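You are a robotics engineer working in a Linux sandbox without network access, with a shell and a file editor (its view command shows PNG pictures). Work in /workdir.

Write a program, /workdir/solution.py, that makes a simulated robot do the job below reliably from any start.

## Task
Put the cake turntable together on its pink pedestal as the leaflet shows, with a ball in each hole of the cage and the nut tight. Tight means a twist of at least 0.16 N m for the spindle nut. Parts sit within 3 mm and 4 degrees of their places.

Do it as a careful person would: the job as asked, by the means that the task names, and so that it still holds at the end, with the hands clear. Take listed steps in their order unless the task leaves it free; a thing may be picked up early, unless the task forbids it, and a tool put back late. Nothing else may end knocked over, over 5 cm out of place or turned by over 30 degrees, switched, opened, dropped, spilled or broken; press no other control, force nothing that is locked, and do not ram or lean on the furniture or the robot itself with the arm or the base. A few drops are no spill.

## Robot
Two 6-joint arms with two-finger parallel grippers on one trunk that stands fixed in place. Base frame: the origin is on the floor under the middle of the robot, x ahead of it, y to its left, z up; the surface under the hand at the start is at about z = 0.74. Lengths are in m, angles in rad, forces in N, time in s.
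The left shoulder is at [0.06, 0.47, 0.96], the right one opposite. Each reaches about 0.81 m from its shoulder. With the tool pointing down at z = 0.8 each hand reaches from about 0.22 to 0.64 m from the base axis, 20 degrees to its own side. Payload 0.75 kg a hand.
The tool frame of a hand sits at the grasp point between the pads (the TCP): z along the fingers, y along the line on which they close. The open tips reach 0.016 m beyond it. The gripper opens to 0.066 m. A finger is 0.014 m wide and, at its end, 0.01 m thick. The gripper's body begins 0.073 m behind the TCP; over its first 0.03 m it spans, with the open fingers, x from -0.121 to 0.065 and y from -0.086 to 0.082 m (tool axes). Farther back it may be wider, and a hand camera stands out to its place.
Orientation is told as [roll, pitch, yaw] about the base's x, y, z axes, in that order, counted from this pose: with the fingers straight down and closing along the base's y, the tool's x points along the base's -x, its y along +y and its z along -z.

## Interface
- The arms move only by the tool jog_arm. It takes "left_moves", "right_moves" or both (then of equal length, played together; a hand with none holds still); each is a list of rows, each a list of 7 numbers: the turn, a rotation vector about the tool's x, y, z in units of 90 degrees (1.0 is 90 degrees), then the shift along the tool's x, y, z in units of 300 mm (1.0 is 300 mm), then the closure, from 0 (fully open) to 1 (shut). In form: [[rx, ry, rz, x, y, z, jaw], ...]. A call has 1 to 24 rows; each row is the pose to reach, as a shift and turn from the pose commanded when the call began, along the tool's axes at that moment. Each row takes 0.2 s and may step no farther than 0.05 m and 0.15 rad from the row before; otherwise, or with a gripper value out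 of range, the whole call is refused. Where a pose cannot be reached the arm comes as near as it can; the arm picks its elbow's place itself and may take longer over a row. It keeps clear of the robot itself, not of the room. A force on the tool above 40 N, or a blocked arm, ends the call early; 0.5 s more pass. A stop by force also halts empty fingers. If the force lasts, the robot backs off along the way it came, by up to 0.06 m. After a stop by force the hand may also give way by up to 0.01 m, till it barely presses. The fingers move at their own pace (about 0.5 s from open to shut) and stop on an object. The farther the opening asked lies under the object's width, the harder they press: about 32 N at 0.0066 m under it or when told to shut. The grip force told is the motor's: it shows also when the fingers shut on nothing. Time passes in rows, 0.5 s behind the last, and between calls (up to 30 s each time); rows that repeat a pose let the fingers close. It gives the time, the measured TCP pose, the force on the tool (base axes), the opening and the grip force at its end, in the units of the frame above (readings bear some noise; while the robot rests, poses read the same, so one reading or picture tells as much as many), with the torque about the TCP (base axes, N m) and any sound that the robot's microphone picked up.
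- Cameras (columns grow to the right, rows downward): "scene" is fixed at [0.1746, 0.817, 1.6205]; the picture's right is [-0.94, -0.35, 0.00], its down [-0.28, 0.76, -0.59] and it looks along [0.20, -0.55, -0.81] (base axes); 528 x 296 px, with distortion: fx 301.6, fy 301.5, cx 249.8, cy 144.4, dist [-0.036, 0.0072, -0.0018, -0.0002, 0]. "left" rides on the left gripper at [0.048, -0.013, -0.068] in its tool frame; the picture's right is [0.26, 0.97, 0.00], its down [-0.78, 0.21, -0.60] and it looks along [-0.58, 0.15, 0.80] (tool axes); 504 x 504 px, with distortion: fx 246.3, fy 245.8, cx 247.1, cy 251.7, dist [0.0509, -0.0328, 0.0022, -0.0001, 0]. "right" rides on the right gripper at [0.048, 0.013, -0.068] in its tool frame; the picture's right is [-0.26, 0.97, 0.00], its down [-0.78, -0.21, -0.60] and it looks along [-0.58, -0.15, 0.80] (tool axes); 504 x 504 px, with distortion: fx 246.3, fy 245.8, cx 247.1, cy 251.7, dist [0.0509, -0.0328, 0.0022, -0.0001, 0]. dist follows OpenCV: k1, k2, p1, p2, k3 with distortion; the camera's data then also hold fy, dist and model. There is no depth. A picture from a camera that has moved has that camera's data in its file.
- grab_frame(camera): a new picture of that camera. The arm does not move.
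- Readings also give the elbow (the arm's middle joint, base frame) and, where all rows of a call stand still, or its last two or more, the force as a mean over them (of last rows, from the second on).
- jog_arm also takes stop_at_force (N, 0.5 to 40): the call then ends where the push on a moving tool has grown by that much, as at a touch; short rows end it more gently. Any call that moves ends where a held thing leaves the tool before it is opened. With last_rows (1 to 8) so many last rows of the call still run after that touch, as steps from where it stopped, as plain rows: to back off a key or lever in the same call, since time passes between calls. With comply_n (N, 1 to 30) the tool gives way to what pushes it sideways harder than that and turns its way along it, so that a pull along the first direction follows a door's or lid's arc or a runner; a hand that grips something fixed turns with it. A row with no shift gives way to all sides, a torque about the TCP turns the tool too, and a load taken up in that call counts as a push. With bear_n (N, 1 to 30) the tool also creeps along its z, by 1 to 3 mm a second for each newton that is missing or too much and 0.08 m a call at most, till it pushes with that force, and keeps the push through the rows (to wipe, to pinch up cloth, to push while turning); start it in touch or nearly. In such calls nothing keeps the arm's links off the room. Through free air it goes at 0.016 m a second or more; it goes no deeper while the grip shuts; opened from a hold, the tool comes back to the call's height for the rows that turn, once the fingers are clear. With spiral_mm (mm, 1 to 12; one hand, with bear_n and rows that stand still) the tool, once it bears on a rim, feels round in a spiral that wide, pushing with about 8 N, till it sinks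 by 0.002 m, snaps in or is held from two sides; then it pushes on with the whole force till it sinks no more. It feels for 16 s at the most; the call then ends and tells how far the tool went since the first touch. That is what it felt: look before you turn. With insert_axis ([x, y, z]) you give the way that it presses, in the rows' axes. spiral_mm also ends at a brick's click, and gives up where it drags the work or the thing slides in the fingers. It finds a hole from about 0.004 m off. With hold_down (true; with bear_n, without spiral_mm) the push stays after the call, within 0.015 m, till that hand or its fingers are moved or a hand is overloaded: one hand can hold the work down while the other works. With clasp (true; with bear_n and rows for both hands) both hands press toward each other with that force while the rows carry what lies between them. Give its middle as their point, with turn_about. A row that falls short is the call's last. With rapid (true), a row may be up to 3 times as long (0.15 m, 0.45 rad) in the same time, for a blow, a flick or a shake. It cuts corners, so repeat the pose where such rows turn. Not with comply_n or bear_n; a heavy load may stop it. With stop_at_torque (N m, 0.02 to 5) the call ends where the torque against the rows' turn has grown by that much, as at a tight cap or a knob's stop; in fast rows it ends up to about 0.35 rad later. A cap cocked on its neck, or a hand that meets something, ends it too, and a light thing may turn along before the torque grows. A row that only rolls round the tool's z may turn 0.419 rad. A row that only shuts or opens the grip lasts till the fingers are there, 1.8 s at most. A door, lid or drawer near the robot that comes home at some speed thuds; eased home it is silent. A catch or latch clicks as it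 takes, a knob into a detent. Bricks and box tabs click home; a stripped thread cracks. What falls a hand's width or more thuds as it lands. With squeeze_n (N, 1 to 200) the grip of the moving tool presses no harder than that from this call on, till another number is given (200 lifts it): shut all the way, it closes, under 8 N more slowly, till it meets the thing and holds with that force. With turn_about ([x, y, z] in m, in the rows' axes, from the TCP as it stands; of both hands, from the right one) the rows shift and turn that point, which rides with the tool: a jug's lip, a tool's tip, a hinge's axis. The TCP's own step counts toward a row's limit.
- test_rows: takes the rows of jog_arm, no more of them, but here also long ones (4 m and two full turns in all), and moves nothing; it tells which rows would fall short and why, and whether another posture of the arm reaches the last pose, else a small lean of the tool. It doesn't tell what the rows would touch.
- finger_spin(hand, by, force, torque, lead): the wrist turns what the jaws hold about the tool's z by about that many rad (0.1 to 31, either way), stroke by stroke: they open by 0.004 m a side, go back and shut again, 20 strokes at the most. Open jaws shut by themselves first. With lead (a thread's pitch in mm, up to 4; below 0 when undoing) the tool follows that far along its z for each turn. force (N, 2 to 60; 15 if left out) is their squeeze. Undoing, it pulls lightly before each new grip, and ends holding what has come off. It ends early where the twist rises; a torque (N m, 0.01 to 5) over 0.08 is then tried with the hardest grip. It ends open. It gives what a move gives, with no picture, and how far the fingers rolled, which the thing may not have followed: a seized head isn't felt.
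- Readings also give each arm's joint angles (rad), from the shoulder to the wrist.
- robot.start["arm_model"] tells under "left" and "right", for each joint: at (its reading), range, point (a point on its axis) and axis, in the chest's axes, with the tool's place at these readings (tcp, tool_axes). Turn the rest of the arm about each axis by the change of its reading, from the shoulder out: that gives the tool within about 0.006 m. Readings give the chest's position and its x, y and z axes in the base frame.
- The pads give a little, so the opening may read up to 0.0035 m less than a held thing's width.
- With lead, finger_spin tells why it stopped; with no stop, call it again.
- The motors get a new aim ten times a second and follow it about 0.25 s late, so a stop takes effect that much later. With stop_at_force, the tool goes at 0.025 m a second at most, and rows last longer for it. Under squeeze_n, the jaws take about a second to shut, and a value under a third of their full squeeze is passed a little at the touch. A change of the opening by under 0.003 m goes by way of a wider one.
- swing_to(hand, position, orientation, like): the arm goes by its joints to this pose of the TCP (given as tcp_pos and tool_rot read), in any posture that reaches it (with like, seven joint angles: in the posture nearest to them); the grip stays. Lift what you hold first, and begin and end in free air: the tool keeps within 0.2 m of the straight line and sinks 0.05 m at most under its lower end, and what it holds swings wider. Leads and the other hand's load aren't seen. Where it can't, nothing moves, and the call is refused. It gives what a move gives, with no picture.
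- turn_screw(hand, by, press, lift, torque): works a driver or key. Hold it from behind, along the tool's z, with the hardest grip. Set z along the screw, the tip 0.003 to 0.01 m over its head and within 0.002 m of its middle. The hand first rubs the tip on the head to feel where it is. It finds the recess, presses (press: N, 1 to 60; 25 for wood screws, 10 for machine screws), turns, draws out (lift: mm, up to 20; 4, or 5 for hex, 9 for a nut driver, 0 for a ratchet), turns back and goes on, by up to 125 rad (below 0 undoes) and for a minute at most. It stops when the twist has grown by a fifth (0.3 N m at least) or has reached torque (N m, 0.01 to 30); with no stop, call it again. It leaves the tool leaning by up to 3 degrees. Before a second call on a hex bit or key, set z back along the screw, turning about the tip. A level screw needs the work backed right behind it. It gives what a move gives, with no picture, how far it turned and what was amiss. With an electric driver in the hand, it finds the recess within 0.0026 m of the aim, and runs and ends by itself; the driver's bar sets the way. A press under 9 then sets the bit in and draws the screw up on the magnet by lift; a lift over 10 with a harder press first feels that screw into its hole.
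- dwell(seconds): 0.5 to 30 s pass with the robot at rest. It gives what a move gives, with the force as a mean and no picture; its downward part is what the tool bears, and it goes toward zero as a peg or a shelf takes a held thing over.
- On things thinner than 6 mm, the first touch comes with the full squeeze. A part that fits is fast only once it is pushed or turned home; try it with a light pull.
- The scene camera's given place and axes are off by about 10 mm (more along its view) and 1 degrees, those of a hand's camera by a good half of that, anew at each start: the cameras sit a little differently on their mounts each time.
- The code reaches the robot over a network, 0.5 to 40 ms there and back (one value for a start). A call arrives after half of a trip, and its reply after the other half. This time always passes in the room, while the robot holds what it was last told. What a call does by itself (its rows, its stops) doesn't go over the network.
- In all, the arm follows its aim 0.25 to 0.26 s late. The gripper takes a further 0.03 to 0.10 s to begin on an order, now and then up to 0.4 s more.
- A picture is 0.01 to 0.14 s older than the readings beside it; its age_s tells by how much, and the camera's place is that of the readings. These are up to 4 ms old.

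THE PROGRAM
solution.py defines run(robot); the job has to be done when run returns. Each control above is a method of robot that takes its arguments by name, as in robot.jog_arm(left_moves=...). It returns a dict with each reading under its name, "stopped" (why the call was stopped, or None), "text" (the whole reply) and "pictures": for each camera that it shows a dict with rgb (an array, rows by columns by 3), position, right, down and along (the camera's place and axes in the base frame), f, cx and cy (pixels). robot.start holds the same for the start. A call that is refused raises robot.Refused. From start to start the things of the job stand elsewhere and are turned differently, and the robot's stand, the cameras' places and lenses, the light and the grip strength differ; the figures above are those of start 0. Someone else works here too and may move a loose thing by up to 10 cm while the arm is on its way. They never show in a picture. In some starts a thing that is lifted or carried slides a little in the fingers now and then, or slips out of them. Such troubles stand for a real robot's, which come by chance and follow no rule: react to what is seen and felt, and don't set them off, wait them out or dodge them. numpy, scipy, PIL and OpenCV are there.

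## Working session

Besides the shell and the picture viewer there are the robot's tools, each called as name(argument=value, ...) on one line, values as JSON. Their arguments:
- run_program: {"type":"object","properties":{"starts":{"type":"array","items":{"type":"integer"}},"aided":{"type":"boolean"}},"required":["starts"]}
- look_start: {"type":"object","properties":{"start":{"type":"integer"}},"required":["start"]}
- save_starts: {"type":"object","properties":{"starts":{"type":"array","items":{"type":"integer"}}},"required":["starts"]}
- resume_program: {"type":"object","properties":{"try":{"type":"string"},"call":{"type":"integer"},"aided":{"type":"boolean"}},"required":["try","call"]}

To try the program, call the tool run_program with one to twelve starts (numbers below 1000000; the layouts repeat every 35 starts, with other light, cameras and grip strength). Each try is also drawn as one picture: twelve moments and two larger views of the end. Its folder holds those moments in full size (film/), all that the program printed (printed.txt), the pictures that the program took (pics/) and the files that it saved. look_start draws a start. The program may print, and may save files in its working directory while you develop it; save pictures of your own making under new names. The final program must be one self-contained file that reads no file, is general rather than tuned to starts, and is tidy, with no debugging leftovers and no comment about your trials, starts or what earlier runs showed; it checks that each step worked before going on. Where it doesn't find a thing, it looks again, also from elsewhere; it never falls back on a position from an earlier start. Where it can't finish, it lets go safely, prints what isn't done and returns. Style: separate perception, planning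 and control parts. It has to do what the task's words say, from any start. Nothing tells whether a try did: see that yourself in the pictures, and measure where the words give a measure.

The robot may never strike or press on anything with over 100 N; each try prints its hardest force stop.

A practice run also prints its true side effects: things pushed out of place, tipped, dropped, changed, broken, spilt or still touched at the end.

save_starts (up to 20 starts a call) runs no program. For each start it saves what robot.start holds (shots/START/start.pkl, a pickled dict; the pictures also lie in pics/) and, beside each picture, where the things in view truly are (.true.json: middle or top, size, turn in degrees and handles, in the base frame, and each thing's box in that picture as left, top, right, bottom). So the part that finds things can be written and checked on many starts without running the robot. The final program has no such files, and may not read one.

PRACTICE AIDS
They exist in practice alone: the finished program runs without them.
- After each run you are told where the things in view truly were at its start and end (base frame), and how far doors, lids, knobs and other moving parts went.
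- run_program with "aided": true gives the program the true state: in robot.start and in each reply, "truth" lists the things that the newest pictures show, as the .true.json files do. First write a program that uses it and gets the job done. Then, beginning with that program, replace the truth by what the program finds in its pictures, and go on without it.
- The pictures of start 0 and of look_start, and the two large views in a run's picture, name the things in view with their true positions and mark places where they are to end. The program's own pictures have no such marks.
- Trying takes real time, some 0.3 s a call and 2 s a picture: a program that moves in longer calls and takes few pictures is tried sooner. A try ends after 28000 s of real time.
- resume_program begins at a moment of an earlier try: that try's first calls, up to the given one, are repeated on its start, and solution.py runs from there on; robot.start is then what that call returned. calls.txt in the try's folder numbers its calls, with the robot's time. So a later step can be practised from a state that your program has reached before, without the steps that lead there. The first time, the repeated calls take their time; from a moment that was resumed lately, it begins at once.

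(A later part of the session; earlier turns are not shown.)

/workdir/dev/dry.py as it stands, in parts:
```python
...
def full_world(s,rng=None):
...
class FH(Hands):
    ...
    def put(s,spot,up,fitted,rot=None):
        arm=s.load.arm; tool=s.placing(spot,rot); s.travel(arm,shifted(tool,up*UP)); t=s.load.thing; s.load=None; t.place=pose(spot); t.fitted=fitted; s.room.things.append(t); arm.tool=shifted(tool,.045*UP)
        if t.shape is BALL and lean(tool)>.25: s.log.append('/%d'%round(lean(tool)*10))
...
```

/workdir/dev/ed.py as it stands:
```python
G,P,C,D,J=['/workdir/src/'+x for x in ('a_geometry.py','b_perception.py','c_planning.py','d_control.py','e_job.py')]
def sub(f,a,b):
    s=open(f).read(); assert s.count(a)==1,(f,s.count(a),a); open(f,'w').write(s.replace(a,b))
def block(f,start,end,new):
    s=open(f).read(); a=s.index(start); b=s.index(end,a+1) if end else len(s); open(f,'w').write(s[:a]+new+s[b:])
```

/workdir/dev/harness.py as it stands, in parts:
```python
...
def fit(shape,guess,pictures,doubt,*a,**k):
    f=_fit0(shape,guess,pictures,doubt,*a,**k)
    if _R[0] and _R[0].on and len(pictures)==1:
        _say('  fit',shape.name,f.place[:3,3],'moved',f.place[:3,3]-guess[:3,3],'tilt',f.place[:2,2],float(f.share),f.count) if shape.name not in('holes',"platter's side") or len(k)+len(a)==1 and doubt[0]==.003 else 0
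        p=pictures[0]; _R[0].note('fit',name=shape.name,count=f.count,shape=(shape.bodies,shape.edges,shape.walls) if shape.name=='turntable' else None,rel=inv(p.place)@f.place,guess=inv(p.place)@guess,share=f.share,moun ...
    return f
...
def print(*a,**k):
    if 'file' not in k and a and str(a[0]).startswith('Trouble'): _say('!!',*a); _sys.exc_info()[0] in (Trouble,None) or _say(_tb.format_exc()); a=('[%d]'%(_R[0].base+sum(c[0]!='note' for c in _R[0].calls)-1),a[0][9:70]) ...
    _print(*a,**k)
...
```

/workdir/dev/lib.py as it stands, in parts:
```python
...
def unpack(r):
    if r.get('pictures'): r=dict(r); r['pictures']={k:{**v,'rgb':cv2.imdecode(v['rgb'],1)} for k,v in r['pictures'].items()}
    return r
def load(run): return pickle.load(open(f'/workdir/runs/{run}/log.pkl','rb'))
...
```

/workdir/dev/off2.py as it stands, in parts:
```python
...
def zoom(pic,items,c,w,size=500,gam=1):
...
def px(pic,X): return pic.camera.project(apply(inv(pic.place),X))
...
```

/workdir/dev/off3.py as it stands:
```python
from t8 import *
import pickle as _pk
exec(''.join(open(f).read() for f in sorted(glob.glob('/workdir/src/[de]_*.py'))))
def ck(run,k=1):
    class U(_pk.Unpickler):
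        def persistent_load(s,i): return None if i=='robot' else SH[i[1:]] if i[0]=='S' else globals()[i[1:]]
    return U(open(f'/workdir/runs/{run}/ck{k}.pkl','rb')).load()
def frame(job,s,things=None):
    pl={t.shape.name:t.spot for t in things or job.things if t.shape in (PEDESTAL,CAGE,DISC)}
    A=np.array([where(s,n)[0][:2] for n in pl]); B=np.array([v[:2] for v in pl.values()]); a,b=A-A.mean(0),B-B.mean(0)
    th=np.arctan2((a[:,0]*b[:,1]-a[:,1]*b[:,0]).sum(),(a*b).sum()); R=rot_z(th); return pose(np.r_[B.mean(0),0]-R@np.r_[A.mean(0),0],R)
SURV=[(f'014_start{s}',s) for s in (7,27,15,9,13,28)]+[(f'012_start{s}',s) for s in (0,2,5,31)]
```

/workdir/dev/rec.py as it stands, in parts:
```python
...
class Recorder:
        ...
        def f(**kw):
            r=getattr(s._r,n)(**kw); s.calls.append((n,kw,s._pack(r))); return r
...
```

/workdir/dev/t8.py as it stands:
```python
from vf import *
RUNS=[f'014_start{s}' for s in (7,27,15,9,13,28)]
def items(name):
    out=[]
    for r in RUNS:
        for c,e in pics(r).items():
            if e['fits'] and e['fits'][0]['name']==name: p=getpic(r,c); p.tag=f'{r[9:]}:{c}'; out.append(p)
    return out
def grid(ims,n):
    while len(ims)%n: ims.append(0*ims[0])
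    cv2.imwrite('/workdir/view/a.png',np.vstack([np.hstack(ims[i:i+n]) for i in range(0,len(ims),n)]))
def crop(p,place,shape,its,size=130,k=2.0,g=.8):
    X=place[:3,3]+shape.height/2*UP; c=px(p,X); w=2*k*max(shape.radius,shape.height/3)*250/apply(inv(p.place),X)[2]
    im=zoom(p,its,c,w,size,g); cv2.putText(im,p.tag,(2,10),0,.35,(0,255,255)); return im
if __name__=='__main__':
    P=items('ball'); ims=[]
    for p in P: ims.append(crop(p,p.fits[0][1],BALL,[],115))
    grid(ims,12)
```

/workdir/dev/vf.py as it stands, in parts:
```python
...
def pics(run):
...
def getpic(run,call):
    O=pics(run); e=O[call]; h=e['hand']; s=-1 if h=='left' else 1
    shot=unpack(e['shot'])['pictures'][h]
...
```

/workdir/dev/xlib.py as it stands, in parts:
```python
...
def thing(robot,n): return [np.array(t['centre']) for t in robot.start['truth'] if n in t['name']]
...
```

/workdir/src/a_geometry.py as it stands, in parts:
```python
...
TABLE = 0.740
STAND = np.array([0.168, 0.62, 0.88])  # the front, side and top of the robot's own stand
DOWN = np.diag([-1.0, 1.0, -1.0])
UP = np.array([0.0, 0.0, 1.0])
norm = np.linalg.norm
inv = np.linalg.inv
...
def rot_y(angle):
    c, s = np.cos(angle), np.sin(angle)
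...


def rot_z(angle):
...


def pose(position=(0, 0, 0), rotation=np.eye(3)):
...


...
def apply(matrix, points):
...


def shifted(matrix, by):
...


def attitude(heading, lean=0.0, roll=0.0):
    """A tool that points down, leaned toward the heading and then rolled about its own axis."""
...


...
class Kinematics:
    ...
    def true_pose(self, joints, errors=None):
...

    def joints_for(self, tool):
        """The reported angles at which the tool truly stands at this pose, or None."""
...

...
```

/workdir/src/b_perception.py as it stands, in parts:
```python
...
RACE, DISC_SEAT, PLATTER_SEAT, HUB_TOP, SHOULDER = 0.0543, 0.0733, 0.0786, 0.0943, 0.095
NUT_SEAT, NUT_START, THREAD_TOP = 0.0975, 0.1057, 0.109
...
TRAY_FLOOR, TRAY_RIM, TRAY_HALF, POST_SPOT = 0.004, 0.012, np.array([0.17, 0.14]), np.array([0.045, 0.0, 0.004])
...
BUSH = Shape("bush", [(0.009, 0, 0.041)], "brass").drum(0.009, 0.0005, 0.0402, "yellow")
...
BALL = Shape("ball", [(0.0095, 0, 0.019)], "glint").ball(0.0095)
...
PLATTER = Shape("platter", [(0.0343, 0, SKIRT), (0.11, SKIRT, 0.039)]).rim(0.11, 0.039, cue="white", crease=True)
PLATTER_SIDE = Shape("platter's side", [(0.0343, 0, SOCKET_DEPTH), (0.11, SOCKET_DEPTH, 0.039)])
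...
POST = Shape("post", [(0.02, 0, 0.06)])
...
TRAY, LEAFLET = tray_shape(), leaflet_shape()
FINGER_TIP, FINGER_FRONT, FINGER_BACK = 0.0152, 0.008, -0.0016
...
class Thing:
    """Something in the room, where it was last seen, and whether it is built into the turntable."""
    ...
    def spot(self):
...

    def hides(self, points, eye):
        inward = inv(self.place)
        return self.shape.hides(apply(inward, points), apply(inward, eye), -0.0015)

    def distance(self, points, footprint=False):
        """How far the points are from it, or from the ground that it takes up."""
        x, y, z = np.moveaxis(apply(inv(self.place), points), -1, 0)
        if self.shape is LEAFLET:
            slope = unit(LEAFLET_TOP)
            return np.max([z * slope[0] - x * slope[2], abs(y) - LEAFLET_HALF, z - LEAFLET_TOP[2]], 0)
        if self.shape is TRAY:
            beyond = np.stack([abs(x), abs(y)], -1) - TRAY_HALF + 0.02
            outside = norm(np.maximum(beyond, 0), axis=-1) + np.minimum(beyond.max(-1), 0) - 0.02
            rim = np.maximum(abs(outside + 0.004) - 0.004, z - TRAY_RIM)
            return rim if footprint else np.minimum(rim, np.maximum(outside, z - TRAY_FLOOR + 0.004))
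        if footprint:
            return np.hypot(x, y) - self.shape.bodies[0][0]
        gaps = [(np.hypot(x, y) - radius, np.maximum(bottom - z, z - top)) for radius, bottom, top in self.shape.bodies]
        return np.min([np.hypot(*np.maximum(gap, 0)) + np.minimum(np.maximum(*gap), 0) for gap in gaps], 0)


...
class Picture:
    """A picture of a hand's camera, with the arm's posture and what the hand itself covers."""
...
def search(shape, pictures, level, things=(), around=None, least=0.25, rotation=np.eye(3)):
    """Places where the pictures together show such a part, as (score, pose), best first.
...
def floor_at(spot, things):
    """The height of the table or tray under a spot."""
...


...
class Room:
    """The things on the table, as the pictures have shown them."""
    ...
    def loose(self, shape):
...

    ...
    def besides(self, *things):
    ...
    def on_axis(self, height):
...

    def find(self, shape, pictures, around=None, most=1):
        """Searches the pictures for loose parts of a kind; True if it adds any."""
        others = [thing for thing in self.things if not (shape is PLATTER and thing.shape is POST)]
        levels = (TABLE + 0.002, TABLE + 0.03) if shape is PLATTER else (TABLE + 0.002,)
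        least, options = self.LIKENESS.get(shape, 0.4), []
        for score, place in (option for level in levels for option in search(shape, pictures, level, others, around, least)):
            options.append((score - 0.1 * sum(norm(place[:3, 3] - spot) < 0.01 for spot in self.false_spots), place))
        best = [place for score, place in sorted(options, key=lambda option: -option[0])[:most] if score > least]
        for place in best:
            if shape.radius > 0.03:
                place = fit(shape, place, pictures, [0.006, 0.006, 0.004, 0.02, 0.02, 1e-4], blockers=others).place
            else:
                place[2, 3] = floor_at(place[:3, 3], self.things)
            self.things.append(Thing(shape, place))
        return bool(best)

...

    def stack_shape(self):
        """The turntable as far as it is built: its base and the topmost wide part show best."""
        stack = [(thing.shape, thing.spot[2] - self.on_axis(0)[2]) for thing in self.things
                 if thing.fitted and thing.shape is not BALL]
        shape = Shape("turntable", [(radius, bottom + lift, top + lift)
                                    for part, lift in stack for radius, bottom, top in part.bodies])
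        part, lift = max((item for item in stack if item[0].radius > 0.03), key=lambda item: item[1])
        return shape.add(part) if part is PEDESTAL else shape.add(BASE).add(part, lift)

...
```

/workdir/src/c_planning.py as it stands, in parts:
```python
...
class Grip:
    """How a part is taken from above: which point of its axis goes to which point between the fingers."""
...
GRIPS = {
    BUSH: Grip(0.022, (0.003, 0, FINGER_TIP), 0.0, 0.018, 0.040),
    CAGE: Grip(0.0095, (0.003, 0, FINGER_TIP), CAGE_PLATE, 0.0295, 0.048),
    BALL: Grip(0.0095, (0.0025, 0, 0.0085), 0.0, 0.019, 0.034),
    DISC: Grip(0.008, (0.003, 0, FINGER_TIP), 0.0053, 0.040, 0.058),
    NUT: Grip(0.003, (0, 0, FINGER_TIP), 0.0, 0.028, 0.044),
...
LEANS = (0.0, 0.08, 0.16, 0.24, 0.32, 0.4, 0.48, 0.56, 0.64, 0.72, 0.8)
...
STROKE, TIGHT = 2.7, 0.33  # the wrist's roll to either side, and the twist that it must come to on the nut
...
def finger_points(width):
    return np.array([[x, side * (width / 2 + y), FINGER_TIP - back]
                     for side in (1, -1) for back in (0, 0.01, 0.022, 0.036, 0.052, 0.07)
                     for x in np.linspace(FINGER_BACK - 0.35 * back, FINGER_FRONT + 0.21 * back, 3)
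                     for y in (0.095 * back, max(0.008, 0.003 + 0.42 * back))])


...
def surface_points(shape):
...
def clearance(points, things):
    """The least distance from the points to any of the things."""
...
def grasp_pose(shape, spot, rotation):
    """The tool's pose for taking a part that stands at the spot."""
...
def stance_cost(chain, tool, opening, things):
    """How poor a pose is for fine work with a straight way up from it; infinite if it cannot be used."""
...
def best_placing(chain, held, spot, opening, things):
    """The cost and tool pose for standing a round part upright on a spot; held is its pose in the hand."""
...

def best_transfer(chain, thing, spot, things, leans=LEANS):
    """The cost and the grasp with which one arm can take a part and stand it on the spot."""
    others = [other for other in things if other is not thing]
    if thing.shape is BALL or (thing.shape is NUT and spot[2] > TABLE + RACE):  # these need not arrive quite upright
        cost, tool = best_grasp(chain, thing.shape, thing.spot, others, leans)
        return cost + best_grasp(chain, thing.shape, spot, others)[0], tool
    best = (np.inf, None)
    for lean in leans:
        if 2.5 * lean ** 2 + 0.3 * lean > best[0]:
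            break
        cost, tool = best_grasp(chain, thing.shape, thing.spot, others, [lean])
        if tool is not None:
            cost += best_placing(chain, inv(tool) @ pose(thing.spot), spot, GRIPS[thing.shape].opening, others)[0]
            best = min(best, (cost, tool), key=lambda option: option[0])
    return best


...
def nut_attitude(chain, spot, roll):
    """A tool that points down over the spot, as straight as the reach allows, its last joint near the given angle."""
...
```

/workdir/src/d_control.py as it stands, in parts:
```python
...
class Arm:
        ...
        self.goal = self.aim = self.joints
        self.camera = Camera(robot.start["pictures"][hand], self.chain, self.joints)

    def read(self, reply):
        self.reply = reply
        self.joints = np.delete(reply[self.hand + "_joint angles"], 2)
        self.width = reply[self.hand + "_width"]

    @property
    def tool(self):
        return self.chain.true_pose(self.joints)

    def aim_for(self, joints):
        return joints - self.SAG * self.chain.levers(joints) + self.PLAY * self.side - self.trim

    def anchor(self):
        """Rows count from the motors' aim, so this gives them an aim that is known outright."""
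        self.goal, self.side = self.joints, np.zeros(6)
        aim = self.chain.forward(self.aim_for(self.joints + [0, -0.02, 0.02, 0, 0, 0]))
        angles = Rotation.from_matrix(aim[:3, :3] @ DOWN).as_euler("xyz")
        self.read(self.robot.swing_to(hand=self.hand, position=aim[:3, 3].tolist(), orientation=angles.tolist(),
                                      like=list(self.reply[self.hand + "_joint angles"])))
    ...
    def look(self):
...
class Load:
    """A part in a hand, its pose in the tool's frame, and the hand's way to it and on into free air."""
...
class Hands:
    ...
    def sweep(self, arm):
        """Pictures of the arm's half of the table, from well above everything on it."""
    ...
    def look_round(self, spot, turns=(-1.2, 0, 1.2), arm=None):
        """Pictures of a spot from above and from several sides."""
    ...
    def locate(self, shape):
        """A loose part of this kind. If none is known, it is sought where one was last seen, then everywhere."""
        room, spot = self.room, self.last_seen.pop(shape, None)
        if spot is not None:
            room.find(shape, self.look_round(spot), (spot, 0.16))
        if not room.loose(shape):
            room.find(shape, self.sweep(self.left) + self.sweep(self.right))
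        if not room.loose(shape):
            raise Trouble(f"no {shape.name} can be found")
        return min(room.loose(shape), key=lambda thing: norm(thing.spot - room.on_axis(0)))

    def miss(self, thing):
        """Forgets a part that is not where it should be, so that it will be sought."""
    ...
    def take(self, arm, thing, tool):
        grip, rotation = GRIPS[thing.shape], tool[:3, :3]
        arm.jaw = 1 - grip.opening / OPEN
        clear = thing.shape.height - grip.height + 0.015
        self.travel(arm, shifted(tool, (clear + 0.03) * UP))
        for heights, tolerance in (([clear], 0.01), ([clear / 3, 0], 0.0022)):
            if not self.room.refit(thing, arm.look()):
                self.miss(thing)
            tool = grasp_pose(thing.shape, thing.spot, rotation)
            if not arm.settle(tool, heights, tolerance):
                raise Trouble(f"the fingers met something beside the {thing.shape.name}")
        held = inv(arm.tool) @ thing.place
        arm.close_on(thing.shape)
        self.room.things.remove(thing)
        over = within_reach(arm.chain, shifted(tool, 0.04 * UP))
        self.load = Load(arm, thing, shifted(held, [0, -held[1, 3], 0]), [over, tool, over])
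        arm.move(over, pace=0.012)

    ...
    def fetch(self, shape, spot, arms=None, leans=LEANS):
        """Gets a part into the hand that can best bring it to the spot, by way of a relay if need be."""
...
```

```bash
cd /workdir/dev && export OMP_NUM_THREADS=1 OPENBLAS_NUM_THREADS=1 && cat vf.py | head -40 && cat > t23.py <<'EOF'
from off3 import *
import pickle
def calls(run): return [c for c in pickle.load(open(f'/workdir/runs/{run}/log.pkl','rb')) if c[0]!='note']
for run,k,n,h in (('024_start55',4,193,0),('024_start55',4,200,0),('024_start68',4,163,0),('024_start68',4,166,0),('024_start68',4,176,1),('024_start68',4,183,1),('024_start68',4,190,1),('024_start42',5,174,0)):
    job=ck(run,k); arm=job.hands.arms[h]; c=calls(run)[n]; q=np.delete(c[2][arm.hand+'_joint angles'],2); tool=arm.chain.true_pose(q)
    tray=min(job.room.loose(TRAY),key=lambda t:norm(t.spot-tool[:3,3]))
    T=inv(tray.place)@tool
    print(run,n,'tcp in tray',np.round(T[:3,3]*1e3,1),'x axis',np.round(T[:2,0],2))
    for side in (1,-1):
        print('    tip',*[np.round(apply(T,[x,side*(.017+y),FINGER_TIP])*1e3,0).astype(int).tolist() for x in (-.0075,-.0016,.008) for y in (0,.01)])
EOF
python3 t23.py
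```

```text
# vf.py RUN:CALL[:W[:gamma]] ... -> view/a.png : pictures with the fits that followed
from off2 import *
SH={v.name:v for v in list(globals().values()) if isinstance(v,Shape)}
_C={}
def pics(run):
    if run in _C: return _C[run]
    L=load(run); st=unpack(L[0][2]); out={}; n=-1; last=st; cur=None
    base=0
    try: base=int(open(f'/workdir/runs/{run}/dev.txt').readline().split()[0])
    except Exception: pass
    for name,kw,r in L:
        if name=='note':
            if cur is not None and kw=='fit': cur['fits'].append(r)
            continue
        n+=1
        if name=='grab_frame': cur=out[n+base]=dict(hand=kw['camera'],shot=r,last=last,fits=[])
        elif 'time' in r: last=r
    _C[run]=out; return out
def getpic(run,call):
    O=pics(run); e=O[call]; h=e['hand']; s=-1 if h=='left' else 1
    shot=unpack(e['shot'])['pictures'][h]
    cam=Camera(shot,Kinematics([.06,-.47*s,.96],s),np.delete(e['last'][h+'_joint angles'],2))
    f=e['fits'][0] if e['fits'] else next((x['fits'][0] for x in O.values() if x['fits'] and x['hand']==h),None)
    if f: cam.mount=cam.by_fingers=f['mount']; cam.gains=f['gains']; cam.chain.errors=f['errors']; cam.told=f['told']
    p=Picture(cam,shot,e['last'][h+'_width']); p.fits=[(SH[f['name']],p.place@f['rel'],f) for f in e['fits'] if f['name'] in SH]; p.truth=e['shot'].get('truth'); return p
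if __name__=='__main__':
    ims=[]; size=int(__import__('os').environ.get('SZ',450))
    for a in sys.argv[1:]:
        a=a.split(':'); p=getpic(a[0],int(a[1])); w=float(a[2]) if len(a)>2 else 504; g=float(a[3]) if len(a)>3 else .8
        c=(252,252) if w>=500 or not p.fits else px(p,p.fits[0][1][:3,3]+p.fits[0][0].height/2*UP)
        if len(a)>5: c=(float(a[4]),float(a[5]))
        items=[] if g<0 else [(s,pl,(0,255,0)) for s,pl,_ in p.fits]
        im=zoom(p,items,c,w,size,abs(g)); cv2.putText(im,a[0][-8:]+':'+a[1],(4,14),0,.45,(0,255,255)); ims.append(im)
    n=min(len(ims),int(__import__('os').environ.get('NC',3)))
    while len(ims)%n: ims.append(0*ims[0])
    cv2.imwrite('/workdir/view/a.png',np.vstack([np.hstack(ims[i:i+n]) for i in range(0,len(ims),n)]))
024_start55 193 tcp in tray [-154.6  156.4   29.1] x axis [-0.54  0.84]
    tip [-136, 159, 14] [-128, 165, 14] [-139, 164, 14] [-131, 170, 14] [-145, 172, 14] [-136, 178, 14]
    tip [-165, 141, 14] [-173, 135, 14] [-168, 146, 14] [-176, 140, 14] [-173, 154, 14] [-181, 148, 14]
024_start55 200 tcp in tray [-155.7  157.5   20.6] x axis [-0.55  0.84]
    tip [-137, 161, 5] [-129, 166, 5] [-141, 166, 5] [-132, 171, 5] [-146, 174, 5] [-138, 179, 5]
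    tip [-166, 142, 5] [-174, 136, 5] [-169, 147, 5] [-177, 141, 5] [-174, 155, 5] [-183, 149, 5]
024_start68 163 tcp in tray [-182.1   98.2   16.9] x axis [-0.99  0.12]
    tip [-171, 114, 3] [-170, 124, 3] [-177, 115, 2] [-176, 125, 2] [-187, 116, 1] [-186, 126, 1]
    tip [-176, 80, 2] [-177, 70, 2] [-181, 81, 2] [-183, 71, 2] [-191, 82, 1] [-192, 72, 1]
024_start68 166 tcp in tray [-180.4   91.6   27.3] x axis [-0.99  0.12]
    tip [-170, 107, 13] [-168, 117, 12] [-176, 108, 12] [-174, 118, 12] [-185, 109, 11] [-184, 119, 11]
    tip [-174, 73, 13] [-175, 64, 13] [-180, 74, 13] [-181, 64, 13] [-189, 75, 12] [-190, 65, 12]
024_start68 176 tcp in tray [-177.8  101.9   27.4] x axis [-1.   -0.03]
    tip [-171, 119, 12] [-171, 129, 13] [-177, 119, 12] [-177, 129, 12] [-186, 119, 12] [-187, 129, 12]
    tip [-170, 85, 12] [-169, 75, 12] [-176, 85, 12] [-175, 75, 12] [-185, 85, 12] [-185, 75, 12]
024_start68 183 tcp in tray [-178.4  100.    27.8] x axis [-1.   -0.03]
    tip [-171, 117, 13] [-172, 127, 13] [-177, 117, 13] [-177, 127, 13] [-187, 117, 13] [-187, 127, 13]
    tip [-170, 83, 13] [-170, 73, 13] [-176, 83, 13] [-176, 73, 13] [-186, 83, 13] [-186, 73, 13]
024_start68 190 tcp in tray [-179.6   98.9   26.3] x axis [-1.   -0.03]
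    tip [-171, 116, 12] [-172, 126, 12] [-177, 116, 11] [-178, 126, 11] [-187, 116, 11] [-187, 126, 11]
    tip [-170, 82, 12] [-170, 72, 12] [-176, 82, 11] [-176, 72, 11] [-186, 82, 10] [-185, 72, 10]
024_start42 174 tcp in tray [-190.9  117.3   26.3] x axis [-0.81  0.56]
    tip [-173, 126, 13] [-167, 134, 12] [-178, 129, 12] [-172, 137, 11] [-186, 134, 10] [-180, 142, 10]
    tip [-192, 98, 13] [-198, 89, 13] [-197, 101, 12] [-203, 93, 12] [-205, 106, 10] [-211, 98, 10]
```

```bash
cd /workdir/dev && cat > e6.py <<'EOF'
from ed import *
sub(P,'''            beyond = np.stack([abs(x), abs(y)], -1) - TRAY_HALF + 0.02
            outside = norm(np.maximum(beyond, 0), axis=-1) + np.minimum(beyond.max(-1), 0) - 0.02
''','''            beyond = np.stack([abs(x), abs(y)], -1) - TRAY_HALF
            outside = norm(np.maximum(beyond, 0), axis=-1) + np.minimum(beyond.max(-1), 0)
''')
sub(C,'''                     for x in np.linspace(FINGER_BACK - 0.35 * back, FINGER_FRONT + 0.21 * back, 3)
                     for y in (0.095 * back, max(0.008, 0.003 + 0.42 * back))])''','''                     for x in np.linspace(min(-0.008, FINGER_BACK - 0.35 * back), FINGER_FRONT + 0.21 * back, 3)
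                     for y in (0.095 * back, max(0.01, 0.003 + 0.42 * back))])''')
sub(C,"BALL: Grip(0.0095, (0.0025, 0, 0.0085)","BALL: Grip(0.0095, (0.001, 0, 0.0085)")
sub(G,"STAND = np.array([0.168,","STAND = np.array([0.18,")
# lying bush
sub(P,'''    def hides(self, points, eye):
        inward = inv(self.place)''','''    @property
    def lying(self):
        return self.place[2, 2] < 0.5

    def hides(self, points, eye):
        inward = inv(self.place)''')
sub(P,'''    @property
    def radius(self):
        return max((body[0]''','''    def turned_over(self, place):
        return place @ pose(self.height * UP, rot_y(np.pi))

    @property
    def radius(self):
        return max((body[0]''')
block(P,"    def find(self, shape, pictures, around=None, most=1):","    def stack_shape(self):",'''    def find(self, shape, pictures, around=None, most=1, fallen=False):
        """Searches the pictures for loose parts of a kind; a bush that has fallen may lie on its side."""
        others = [thing for thing in self.things if not (shape is PLATTER and thing.shape is POST)]
        stances = [(TABLE + 0.002, np.eye(3))] + [(TABLE + 0.03, np.eye(3))] * (shape is PLATTER)
        if fallen and shape is BUSH:
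            stances += [(TABLE + 0.002, rot_z(turn) @ rot_y(np.pi / 2)) for turn in np.arange(12) * np.pi / 12]
        least = self.LIKENESS.get(shape, 0.4)
        options = [(score - 0.1 * sum(norm(place[:3, 3] - spot) < 0.01 for spot in self.false_spots), place)
                   for level, rotation in stances
                   for score, place in search(shape, pictures, level, others, around, least, rotation)]
        for score, place in sorted(options, key=lambda option: -option[0])[:most]:
            if shape.radius > 0.03:
                place = fit(shape, place, pictures, [0.006, 0.006, 0.004, 0.02, 0.02, 1e-4], blockers=others).place
            else:
                place[2, 3] += floor_at(place[:3, 3], self.things) - TABLE - 0.002
            if score > least:
                self.things.append(Thing(shape, place))

    def refit(self, thing, picture, height_doubt=0.001):
        """Measures a part anew from close by; False if it is not there."""
        shape, place, reaches = thing.shape, thing.place, (12, 8, 5, 3, 2, 2)
        doubt = [0.003, 0.003, height_doubt, 10 * height_doubt, 10 * height_doubt, 1e-4]
        if thing.lying:
            doubt = [height_doubt, 0.004, 0.004, 0.15, 1e-3, 1e-4]
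        elif shape.radius < 0.03:
            reaches = (5, 3, 2, 2)
            if not thing.fitted:
                spots = search(shape, [picture], thing.spot[2], around=(thing.spot, 0.012), least=0.45)
                if not spots:
                    return False
                place = spots[0][1]
        if shape is not BALL:
            found = fit(shape, place, [picture], doubt, reaches, self.besides(thing))
            if found.share < 0.45 or found.count < 10:
                return False
            place = found.place
        thing.place = place
        return True

''')
sub(C,'''def best_transfer(chain, thing, spot, things, leans=LEANS):
    """The cost and the grasp with which one arm can take a part and stand it on the spot."""
    others = [other for other in things if other is not thing]
''','''def best_righting(chain, thing, spot, things):
    """The cost and grasp for a bush on its side: leaned along it, so that the opposite lean stands it up."""
    options, opening = [(np.inf, None)], GRIPS[BUSH].opening
    for place in (thing.place, BUSH.turned_over(thing.place)):
        heading = np.arctan2(-place[1, 2], -place[0, 2])
        for lean, roll in itertools.product(np.arange(0.35, 0.86, 0.1), (0, np.pi)):
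            rotation = attitude(heading, lean, roll)
            tool = pose(apply(place, 0.028 * UP) - rotation @ [0, 0, 0.004], rotation)
            lowest = apply(tool, finger_points(opening))[:, 2].min()
            tool = shifted(tool, (place[2, 3] - BUSH.radius + 0.001 - lowest) * UP)
            cost = stance_cost(chain, tool, opening, things)
            if np.isfinite(cost):
                options.append((cost + best_placing(chain, inv(tool) @ place, spot, opening, things)[0] - lean, tool))
    return min(options, key=lambda option: option[0])


def best_transfer(chain, thing, spot, things, leans=LEANS):
    """The cost and the grasp with which one arm can take a part and stand it on the spot."""
    others = [other for other in things if other is not thing]
    if thing.lying:
        return best_righting(chain, thing, spot, others)
''')
sub(D,'''            room.find(shape, self.look_round(spot), (spot, 0.16))
        if not room.loose(shape):
            room.find(shape, self.sweep(self.left) + self.sweep(self.right))''','''            room.find(shape, self.look_round(spot), (spot, 0.16), fallen=True)
        if not room.loose(shape):
            room.find(shape, self.sweep(self.left) + self.sweep(self.right), fallen=True)''')
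sub(D,'''            if not self.room.refit(thing, arm.look()):
                self.miss(thing)
            tool = grasp_pose(thing.shape, thing.spot, rotation)
''','''            planned = inv(thing.place) @ tool
            if not self.room.refit(thing, arm.look()):
                self.miss(thing)
            tool = thing.place @ planned if thing.lying else grasp_pose(thing.shape, thing.spot, rotation)
''')
sub(D,'''        held = inv(arm.tool) @ thing.place
        arm.close_on''','''        held = inv(arm.tool) @ thing.place
        held = thing.shape.turned_over(held) if held[2, 2] > 0 else held
        arm.close_on''')
EOF
python3 e6.py; cd ..; grep -n "!!" runs/024_start38/dev.txt | head; grep -B6 -A12 "left the tool" runs/024_start38/dev.txt | cut -c1-140 | head -40
```

```text
29:52 !! Trouble: the left arm stopped short (stopped in row 19 (left hand): the held thing left the tool; the commanded pose is now the measured one).
37:63 !! Trouble: the bush is not where it was.
53:91 !! Trouble: the bush is not where it was.
60:101 !! Trouble: the bush is not where it was.
77:130 !! Trouble: the bush is not where it was.
94:161 !! Trouble: the bush is not where it was.
45   fit bush [342.5, 576.0, 744.0] moved [-0.5, -0.3, 0.1] tilt [-0.5, 0.2] 0.92 46
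46   l move [345.3, 577.0, 792.5] lean 0.00 miss [-0.8, 0.3, 0.2] w 39.9 
47   l move [345.3, 577.0, 781.2] lean 0.00 miss [0.4, 0.9, -0.8] w 39.9 
48   l jaw 0 w 16.6 33.1 
49   l move [345.3, 577.0, 821.2] lean 0.00 miss [0.6, -0.6, 1.7] w 16.6 
51   r move [320.0, -500.0, 970.0] lean 0.00 miss [-1.1, 0.6, 1.8] w 66.0 
52 !! Trouble: the left arm stopped short (stopped in row 19 (left hand): the held thing left the tool; the commanded pose is now the measur
54   l move [477.8, 357.0, 947.3] lean 0.18 miss [1.5, -0.3, 0.5] w 0.0 
56   l move [479.1, 326.6, 950.0] lean 0.00 miss [-0.2, 1.4, 1.0] w 0.0 
58   l move [459.4, 303.3, 947.3] lean 0.18 miss [0.2, -0.3, -0.6] w 0.0 
60   l move [460.3, 433.1, 841.2] lean 0.00 miss [0.9, 0.8, 0.1] w 40.1 
61   fit bush [446.1, 428.1, 739.9] moved [0.1, -0.0, -0.1] tilt [0.9, 0.6] 0.48 24
62   l move [449.1, 427.8, 811.1] lean 0.00 miss [-0.0, 0.3, -0.8] w 40.1 
63   fit bush [444.4, 426.8, 740.0] moved [0.5, -0.4, 0.1] tilt [0.3, 0.1] 0.18 9
63 !! Trouble: the bush is not where it was.
64   l move [449.1, 427.8, 851.1] lean 0.00 miss [-1.2, -0.4, 0.5] w 40.1 
65   l move [438.2, 457.5, 947.3] lean 0.18 miss [-0.2, -1.5, 1.2] w 40.1 
67   l move [446.1, 428.1, 950.0] lean 0.00 miss [-0.5, 0.7, -0.9] w 40.1 
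69   l move [432.1, 401.1, 947.3] lean 0.18 miss [0.2, 0.8, 1.1] w 40.1 
```

```bash
cd /workdir/dev && export OMP_NUM_THREADS=1 OPENBLAS_NUM_THREADS=1 && cat > t24.py <<'EOF'
from off3 import *
import vf,time
run='024_start38'; job=ck(run,1); room=job.room; arm=job.hands.left
def pic(n):
    O=vf.pics(run); e=O[n]; return Picture(arm.camera,vf.unpack(e['shot'])['pictures']['left'],e['last']['left_width'])
room.things=room.besides(*room.loose(BUSH))
ps=[pic(n) for n in (55,57,59)]
t0=time.time(); room.find(BUSH,ps,(np.array([.46,.33,.74]),.16),fallen=True); print(time.time()-t0)
for rot in [np.eye(3)]+[rot_z(t)@rot_y(np.pi/2) for t in np.arange(12)*np.pi/12]: print([round(s,2) for s,_ in search(BUSH,ps,TABLE+.002,room.things,(np.array([.46,.33,.74]),.16),.3,rot)[:2]],end=' ')
b=room.loose(BUSH)[0]; print(b.place.round(3))
for n in (61,63):
    print(room.refit(b,pic(n)),b.place.round(4)[:3,2:].T, fit(BUSH,b.place,[pic(n)],[1e-4]*6).share)
for a in job.hands.arms:
    t0=time.time(); c,tool=best_transfer(a.chain,b,room.on_axis(RACE),room.things); print(a.hand,c,time.time()-t0)
    if tool is not None:
        held=inv(tool)@b.place; held=BUSH.turned_over(held) if held[2,2]>0 else held
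        print(tool.round(3),a.chain.joints_for(tool).round(2),held.round(3)); c2,t2=best_placing(a.chain,held,room.on_axis(RACE),.04,room.besides(b)); print(c2,a.chain.joints_for(t2).round(2))
ims=[vf.zoom(pic(n),[(BUSH,b.place,(0,255,0))],vf.px(pic(n),b.spot),200,400,.8) for n in (57,61,63)]
cv2.imwrite('/workdir/view/a.png',np.hstack(ims))
EOF
python3 t24.py
```

```text
2.3186445236206055
[np.float64(0.49), np.float64(0.43)] [np.float64(0.34)] [np.float64(0.32)] [] [np.float64(0.31)] [np.float64(0.32)] [] [] [np.float64(0.31)] [] [] [] [] [[ 0.   -0.87  0.5   0.45]
 [ 0.    0.5   0.87  0.42]
 [-1.    0.    0.    0.75]
 [ 0.    0.    0.    1.  ]]
True [[ 0.58  0.81 -0.  ]
 [ 0.44  0.42  0.75]] 0.8
True [[ 0.58  0.81 -0.  ]
 [ 0.44  0.42  0.75]] 0.9
left 0.17065414987854977 0.7986807823181152
[[ 0.55  0.81  0.2   0.45]
 [ 0.77 -0.58  0.28  0.43]
 [ 0.34  0.   -0.94  0.76]
 [ 0.    0.    0.    1.  ]] [ 0.26  0.51  2.04 -0.63  0.57 -1.36] [[ 0.34 -0.   -0.94  0.02]
 [-0.   -1.   -0.    0.  ]
 [-0.94  0.   -0.34  0.02]
 [ 0.    0.    0.    1.  ]]
0.2425551331210354 [ 0.03  1.15  0.88  0.93  1.95 -2.28]
right inf 0.009317159652709961
```

View /workdir/view/a.png

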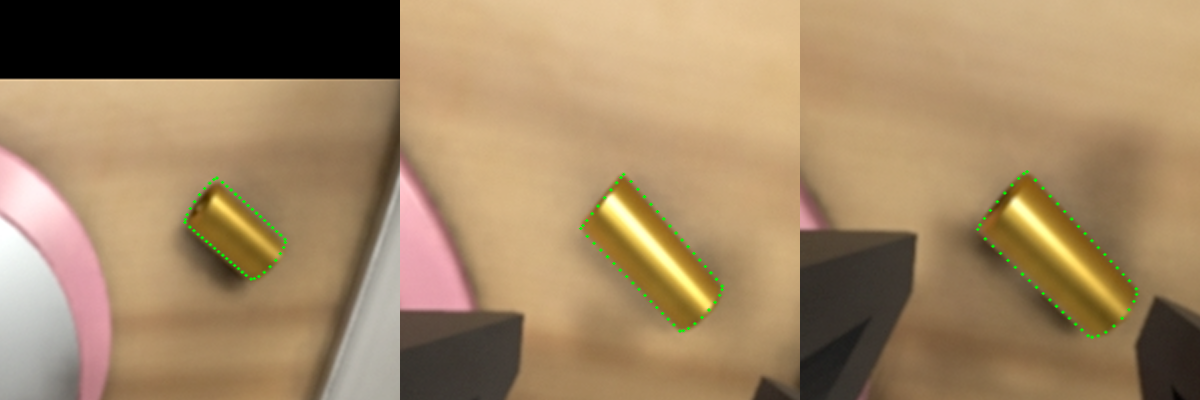

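```bash
cd /workdir/dev && export OMP_NUM_THREADS=1 OPENBLAS_NUM_THREADS=1 && cat dry.py | head -60; cat t22.py
```

```text
from t22 import *
import sys
from multiprocessing import Pool
def full_world(s,rng=None):
    L=layout(s); g=lambda n:[t for t in L if t['name']==n]; T=[]
    T.append(Thing(PEDESTAL,pose(np.r_[g('turntable pedestal')[0]['centre'][:2],TABLE]),True))
    w=world(s)
    if w is None: return None
    T+=[t for t in w[0] if t.shape in (TRAY,POST,LEAFLET,PLATTER)]
    for n,sh in (('brass bush',BUSH),('ball cage',CAGE),('steel ball',BALL),('bearing disc',DISC),('spindle nut',NUT)):
        for t in g(n):
            p=np.r_[t['centre'][:2],0]; p[2]=floor_at(p,T); T.append(Thing(sh,pose(p)))
    return T
class FArm:
    def __init__(s,hand):
        s.hand=hand; sg=-1 if hand=='left' else 1; s.chain=Kinematics([.06,-sg*.47,.96],sg); s.tool=pose([.32,-sg*.5,.97],attitude(0)); s.width=.04
    def move(s,*t,**k):
        for x in t:
            if s.chain.joints_for(x) is None: raise Trouble('reach')
        s.tool=t[-1]
lean=lambda t:np.arccos(min(1,-t[2,2]))
class FH(Hands):
    def __init__(s,room): s.left,s.right=s.arms=[FArm('left'),FArm('right')]; s.room,s.load,s.last_seen,s.log=room,None,{},[]
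    def check_stack(s,p): pass
    def view(s,arm,tool): s.travel(arm,tool)
    def take(s,arm,thing,tool):
        g=GRIPS[thing.shape]; arm.width=g.opening; s.travel(arm,shifted(tool,(thing.shape.height-g.height+.045)*UP))
        s.room.things.remove(thing); s.load=Load(arm,thing,inv(tool)@thing.place); arm.move(shifted(tool,.04*UP)); arm.width=g.width
        s.log.append('%s%d'%(arm.hand[0],round(lean(tool)*10)))
    def put(s,spot,up,fitted,rot=None):
        arm=s.load.arm; tool=s.placing(spot,rot); s.travel(arm,shifted(tool,up*UP)); t=s.load.thing; s.load=None; t.place=pose(spot); t.fitted=fitted; s.room.things.append(t); arm.tool=shifted(tool,.045*UP)
        if t.shape is BALL and lean(tool)>.25: s.log.append('/%d'%round(lean(tool)*10))
    def set_down(s,spot): s.put(spot,.035,False); s.log.append('>')
def dry(s):
    T=full_world(s)
    if T is None: return f'{s} -'
    room=Room(); room.things=T; h=FH(room); t0=time.process_time()
    try:
        for sh,rest in ((BUSH,RACE),(CAGE,RACE),*[(BALL,i) for i in range(6)],(DISC,DISC_SEAT),(NUT,NUT_START)):
            h.log.append(' '+sh.name[0].upper()+':' if sh is not BALL else ' ')
            if not room.loose(sh): h.log.append('?'); continue
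            if sh is BALL: h.fetch(sh,room.pocket(rest)+.0062*UP); h.put(room.pocket(rest)+.0062*UP,.04,True); T[-1].place=pose(room.pocket(rest))
            elif sh is NUT: h.fetch(sh,room.on_axis(rest),[h.left],[0.]); h.put(room.on_axis(rest),.033,True,nut_attitude(h.left.chain,room.on_axis(0),STROKE))
            else: h.fetch(sh,room.on_axis(rest)); h.put(room.on_axis(rest),THREAD_TOP-rest+.03,True)
        P=room.loose(PLATTER)[0]; ch=h.left.chain; side,b,dip,depth=best_rim_grasp(ch,P,room.on_axis(HUB_TOP),room.things); O=room.besides(P)
        c,b2=best_platter_placing(ch,hanging(depth),room.on_axis(HUB_TOP),side,O)
        h.log.append(' P:%d dip%.2f d%.0f c%.1f t%.1f'%(side,dip,depth*1e3,c,b2-ch.heading_to(room.on_axis(0))))
    except Trouble as e: h.log.append(' !! '+str(e))
    return '%d %.2f'%(s,norm((room.on_axis(0)-h.left.chain.shoulder)[:2]))+''.join(h.log)+' %.0fs'%(time.process_time()-t0)
if __name__=='__main__':
    for r in Pool(8).imap(dry,[int(a) for a in sys.argv[1:]] or range(35)): print(r,flush=True)
from off3 import *
def world(s):
    T=[]; L=layout(s); g=lambda n:[t for t in L if t['name']==n]
    ped=np.r_[g('turntable pedestal')[0]['centre'][:2],TABLE]
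    T+=[Thing(PEDESTAL,pose(ped),True),Thing(CAGE,pose(ped+RACE*UP),True),Thing(DISC,pose(ped+DISC_SEAT*UP),True),Thing(NUT,pose(ped+NUT_SEAT*UP),True)]
    if not g('turntable platter'): return None
    pl=np.array(g('turntable platter')[0]['centre'])-.0195*UP; P=Thing(PLATTER,pose(pl)); T.append(P)
    for t in g('bearing tray')+g('platter tray'): T.append(Thing(TRAY,pose(np.r_[t['centre'][:2],TABLE],rot_z(np.radians(t['yaw']+90)))))
    if g('platter tray'): T.append(Thing(POST,T[-1].place@pose(POST_SPOT)))
    elif pl[2]>.76: T.append(Thing(TRAY,pose(np.r_[pl[:2]-POST_SPOT[:2],TABLE]))); T.append(Thing(POST,T[-1].place@pose(POST_SPOT)))
    for t in g('turntable leaflet'): T.append(Thing(LEAFLET,pose(np.r_[t['centre'][:2],TABLE],rot_z(np.radians(t['yaw']+90)))@pose([-.0965,0,0])))
    return T,P,ped,bool(g('platter tray'))
ch=Kinematics([.06,.47,.96],-1)
if __name__=='__main__':
  for s in range(35):
    w=world(s)
    if not w: print(s,'-'); continue
    T,P,ped,tr=w; t0=time.time()
    try:
        side,b,dip,depth=best_rim_grasp(ch,P,ped+HUB_TOP*UP,T); O=[t for t in T if t is not P]
        c,b2=best_platter_placing(ch,hanging(depth),ped+HUB_TOP*UP,side,O); tl=lambda t:np.arccos(min(1,(t@hanging(depth))[2,2]))
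        peg=.034*(P.spot[2]>.76)
        print(s,int(tr),P.spot.round(2),side,'turn %.1f dip %.2f depth %.0f'%(b-ch.heading_to(P.spot),dip,depth*1e3),ch.joints_for(rim_grasp(P.spot,b,dip,depth)).round(1),'tilt0 %.2f'%tl(platter_lift(hanging(depth),P.spot,b,O)[0]),'| %.1f turn %.1f'%(c,b2-ch.heading_to(ped)),ch.joints_for(h:=platter_hold(hanging(depth),ped+HUB_TOP*UP,.0157,b2,O)).round(1),'%.2f'%tl(h),'%.1fs'%(time.time()-t0))
    except Trouble as e: print(s,e)
```

```bash
cd /workdir/dev && export OMP_NUM_THREADS=1 OPENBLAS_NUM_THREADS=1 && python3 - <<'EOF'
from ed import *
sub(C,'''        for lean, roll in itertools.product(np.arange(0.35, 0.86, 0.1), (0, np.pi)):
''','''        for lean, roll in itertools.product(np.arange(0.35, 0.86, 0.07), (0, np.pi)):
''')
sub(C,'''                options.append((cost + best_placing(chain, inv(tool) @ place, spot, opening, things)[0] - lean, tool))
''','''                blind = 2 * (roll > 0 and spot[2] > TABLE + TRAY_RIM)  # the camera would end beneath the hand
                cost += best_placing(chain, inv(tool) @ place, spot, opening, things)[0] + blind - lean
                options.append((cost, tool))
''')
s=open('dry.py').read().replace("Load(arm,thing,inv(tool)@thing.place)","Load(arm,thing,(lambda h:thing.shape.turned_over(h) if h[2,2]>0 else h)(inv(tool)@thing.place),[])").replace("nut_attitude(h.left.chain,room.on_axis(0),STROKE)","nut_attitude(h.left.chain,room.on_axis(NUT_START),STROKE)").replace("s.log.append('%s%d'%(arm.hand[0],round(lean(tool)*10)))","s.log.append('%s%d%s'%(arm.hand[0],round(lean(tool)*10),'^'*int(thing.lying and tool[2,0]>0)))")
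open('dry.py','w').write(s)
EOF
cat > t25.py <<'EOF'
from dry import *
rng=np.random.default_rng(0)
for s in range(0,35,2):
    T=full_world(s)
    if T is None: continue
    B=[t for t in T if t.shape is BUSH]
    if not B: continue
    out=[]
    for k in range(2):
        T=full_world(s); b=[t for t in T if t.shape is BUSH][0]; ped=T[0].spot
        for _ in range(50):
            p=b.spot+(ped-b.spot)*rng.uniform(0,.9)+np.r_[rng.normal(0,.025,2),0]; p[2]=floor_at(p,T)+.009
            pl=pose(p,rot_z(rng.uniform(0,6.3))@rot_y(np.pi/2))
            if clearance(apply(pl,surface_points(BUSH)),[t for t in T if t is not b])>0.001: break
        b.place=pl; room=Room(); room.things=T; h=FH(room); t0=time.time()
        cl=clearance(apply(pl,surface_points(BUSH)),[t for t in T if t is not b and t.shape is not TRAY])
        try: h.fetch(BUSH,room.on_axis(RACE)); h.put(room.on_axis(RACE),THREAD_TOP-RACE+.03,True)
        except Trouble as e: h.log.append('!! '+str(e))
        out.append('%s cl%.0f %s %.0fs'%(p[:2].round(2),cl*1e3,''.join(h.log),time.time()-t0))
    print(s,*out,sep=' | ',flush=True)
EOF
timeout 550 python3 t25.py
```

```text
0 | [0.31 0.38] cl27 l5^>l0 3s | [0.28 0.36] cl15 l5^>l0 3s
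2 | [0.32 0.37] cl50 l8 1s | [0.32 0.39] cl59 l6 1s
4 | [0.46 0.34] cl26 l8 1s | [0.53 0.31] cl51 l8 2s
6 | [0.41 0.25] cl11 l8 6s | [0.37 0.34] cl30 !! no hand can bring the bush 3s
8 | [0.46 0.26] cl39 l6 1s | [0.46 0.19] cl8 !! no hand can bring the bush 5s
10 | [0.55 0.17] cl37 l6 1s | [0.56 0.11] cl29 !! no hand can bring the bush 4s
12 | [0.57 0.25] cl90 l6 0s | [0.56 0.21] cl52 l7 0s
14 | [0.56 0.26] cl40 l6 2s | [0.48 0.24] cl3 l8 7s
16 | [0.57 0.22] cl21 !! no hand can bring the bush 4s | [0.59 0.27] cl56 l6 0s
20 | [0.58 0.26] cl40 l8 1s | [0.53 0.29] cl36 !! no hand can bring the bush 7s
22 | [0.52 0.39] cl95 l7 2s | [0.49 0.36] cl45 l8 2s
24 | [0.37 0.63] cl32 l6^>l0 4s | [0.34 0.45] cl7 !! no hand can bring the bush 6s
26 | [0.35 0.38] cl13 l5^>l0 4s | [0.35 0.41] cl47 l6 1s
28 | [0.47 0.16] cl75 l7 3s | [0.46 0.17] cl48 l6 1s
30 | [0.34 0.55] cl56 l8 1s | [0.33 0.36] cl62 l6 4s
32 | [0.28 0.32] cl66 l5^>l0 2s | [0.37 0.3 ] cl19 l8 8s
34 | [0.45 0.42] cl32 l8 1s | [0.44 0.51] cl64 l5^>l0 4s
```

```bash
cd /workdir/dev && export OMP_NUM_THREADS=1 OPENBLAS_NUM_THREADS=1; awk '/STEP 13/,0' ../runs/024_start44/dev.txt | cut -c1-140 | head -60; cat > t26.py <<'EOF'
from off3 import *
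import vf,time
run='024_start44'
ims=[]
for n in (491,494,497,501):
    p=vf.getpic(run,n); F=[f for f in p.fits if f[0] is PLATTER_SIDE]
    print(n,[(f[2]['count'],round(float(np.arccos((f[1])[2,2])),2)) for f in F])
    b=max(F,key=lambda f:f[2]['count'])
    ims.append(vf.zoom(p,[(PLATTER_SIDE,b[1],(0,255,0))],(252,252),504,600,.8))
cv2.imwrite('/workdir/view/a.png',np.hstack(ims[:2]))
EOF
python3 t26.py
```

```text
463 STEP 13 the platter
465   l move [536.0, 566.0, 982.0] lean 0.00 miss [-0.9, 1.2, 0.4] w 38.1 
466   fit platter [536.0, 565.7, 773.4] moved [0.0, -0.3, 0.4] tilt [-7.4, -11.2] 0.892 58
468   l move [411.7, 622.7, 866.1] lean 1.32 miss [-0.4, 0.7, -1.7] w 65.8 
469   l move [411.7, 622.7, 846.1] lean 1.32 miss [1.3, 1.5, -1.7] w 65.8 
470   l move [411.7, 622.7, 836.1] lean 1.32 miss [0.1, -0.0, 0.0] w 65.8 
471   fit platter's side [534.1, 565.4, 770.4] moved [-1.9, -0.3, -3.0] tilt [0.1, -10.0] 0.81 264
472   l move [423.7, 615.3, 829.7] lean 1.32 miss [-1.6, -0.5, -1.2] w 65.8 
473   l move [463.9, 595.8, 818.3] lean 1.32 miss [-0.2, 0.2, -1.6] w 65.8 
474   l jaw 0 w 14.1 28.9 
476   l move [459.4, 598.0, 852.6] lean 1.77 miss [0.1, -0.4, -1.9] w 13.9 
477   held platter [6.2, -51.5, 68.6] [11.7, 981.6, 190.8] at [531.4, 570.0, 812.5] [8.0, 11.9]
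478   l move [461.8, 592.8, 913.1] lean 1.76 miss [0.4, 0.4, -4.3] w 13.9 
479   l move [388.9, 365.4, 913.1] lean 1.76 miss [-0.4, -0.6, -3.2] w 13.9 
480   held platter [5.5, -51.5, 68.4] [7.6, 981.5, 191.5] at [426.4, 298.1, 871.4] [2.6, -7.6]
480   fit turntable [426.5, 300.4, 738.4] moved [-0.8, 2.3, -3.0] tilt [-3.4, -12.2] 0.867 26
481   l move [388.6, 366.7, 900.1] lean 1.76 miss [-0.5, -0.4, -2.9] w 13.9 
482   l move [388.6, 366.7, 894.1] lean 1.76 miss [0.4, 0.7, -2.4] w 13.9 
483   held platter [6.4, -51.5, 68.4] [12.2, 981.6, 190.8] at [427.5, 300.6, 854.0] [11.1, 3.5]
483   fit turntable [426.6, 299.8, 738.1] moved [0.5, 0.5, -0.3] tilt [-0.8, -4.5] 0.818 27
484   l move [388.0, 366.4, 885.8] lean 1.76 miss [0.6, 1.0, 1.2] w 13.9 
485   l move [388.0, 366.4, 877.8] lean 1.76 miss [-0.0, 0.2, -1.1] w 13.9 
486   l move [388.0, 366.4, 873.8] lean 1.76 miss [-1.1, -0.6, 0.5] w 13.9 
487   held platter [6.4, -51.6, 68.3] [11.9, 981.6, 190.8] at [425.7, 299.2, 836.6] [-2.9, 2.7]
488   l move [388.0, 366.3, 865.9] lean 1.76 miss [0.6, -0.0, -0.7] w 13.9 
489   l move [388.0, 366.3, 859.9] lean 1.76 miss [0.3, -0.0, -0.2] w 13.9 
490   l move [388.2, 366.0, 855.3] lean 1.75 miss [0.8, 0.0, 0.9] w 13.9 
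491   held platter [5.4, -45.9, 72.4] [24.2, 988.9, 146.8] at [427.9, 296.5, 824.0] [-9.8, 31.9]
491 !! Trouble: the platter does not go over the hub.
492   l move [388.2, 366.0, 895.3] lean 1.75 miss [0.4, -0.0, -3.6] w 13.9 
493   l move [381.3, 363.6, 907.0] lean 1.72 miss [0.3, -0.7, -2.7] w 13.9 
494   held platter [6.4, -51.4, 68.6] [12.0, 981.8, 189.6] at [425.3, 302.2, 862.2] [25.4, -47.5]
494   fit turntable [426.3, 298.8, 738.0] moved [-0.2, -0.6, -0.1] tilt [-2.5, -11.9] 0.906 29
495   l move [380.8, 360.4, 899.7] lean 1.76 miss [0.3, 0.2, -4.2] w 13.9 
496   l move [380.8, 360.4, 893.7] lean 1.76 miss [-0.3, -0.3, -0.7] w 13.9 
497   held platter [5.4, -46.0, 72.4] [24.6, 988.6, 148.2] at [426.3, 294.9, 860.9] [-9.6, 41.7]
497   fit turntable [426.4, 298.5, 737.5] moved [0.3, 0.8, -0.5] tilt [-1.7, -5.7] 0.875 28
498   l move [380.9, 362.2, 882.5] lean 1.72 miss [-0.1, -0.7, -2.5] w 13.9 
499   l move [380.9, 362.2, 874.5] lean 1.72 miss [0.0, 0.8, 1.3] w 13.9 
500   l move [380.9, 362.2, 870.5] lean 1.72 miss [0.2, 1.0, 0.8] w 13.9 
501   held platter [5.5, -51.5, 68.4] [8.6, 981.4, 191.8] at [425.1, 302.1, 829.7] [9.2, -44.2]
502   l move [381.8, 361.2, 865.2] lean 1.76 miss [0.3, -0.0, 0.1] w 13.9 
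503   l move [382.3, 360.4, 861.5] lean 1.73 miss [-0.2, -0.6, -0.7] w 13.9 
504   l move [382.6, 359.9, 858.1] lean 1.70 miss [0.3, -0.3, 2.5] w 13.9 
505   held platter [5.6, -51.4, 68.5] [7.8, 981.6, 190.6] at [426.2, 298.3, 818.8] [25.6, -49.3]
506   l move [381.9, 360.8, 850.5] lean 1.67 miss [-0.3, 0.4, 2.0] w 13.8 
507   l jaw 0.038 w 37.8 0.0 
508 !! Trouble: the left arm stopped short (row 5 (row 5: the arm would meet the robot's body; short by 0.005 m and 0.0 rad)).
509   l move [368.4, 382.2, 890.9] lean 1.67 miss [-1.1, 0.8, -1.9] w 37.9 
512   l move [426.3, 297.9, 1025.1] lean 0.00 miss [0.2, 0.4, 1.6] w 37.7 
513   fit platter [427.1, 298.5, 820.1] moved [0.9, 0.6, 4.0] tilt [-0.6, -5.3] 1.0 65
513 cpu 9.481
513 STEP 14
514   l move [320.0, 500.0, 970.0] lean 0.00 miss [-1.0, -0.3, -2.0] w 37.7 
491 [(47, 0.13), (43, 0.13), (29, 0.16), (83, 0.03), (83, 0.03), (35, 0.07), (49, 0.05), (82, 0.02), (45, 0.01), (41, 0.07), (75, 0.04), (55, 0.03), (57, 0.17), (53, 0.14), (59, 0.14)]
494 [(49, 0.12), (52, 0.12), (27, 0.14), (53, 0.05), (55, 0.06), (26, 0.09), (81, 0.01), (80, 0.01), (33, 0.03), (66, 0.06), (87, 0.05), (83, 0.05), (35, 0.2), (52, 0.16), (50, 0.15)]
497 [(47, 0.11), (66, 0.1), (25, 0.19), (83, 0.04), (81, 0.04), (25, 0.07), (82, 0.01), (83, 0.0), (70, 0.01), (28, 0.07), (64, 0.04), (40, 0.03), (45, 0.19), (47, 0.15), (55, 0.15)]
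501 [(53, 0.11), (61, 0.09), (25, 0.15), (69, 0.06), (71, 0.06), (35, 0.08), (69, 0.01), (80, 0.0), (66, 0.0), (50, 0.05), (85, 0.05), (84, 0.05), (28, 0.13), (70, 0.09), (57, 0.11)]
```

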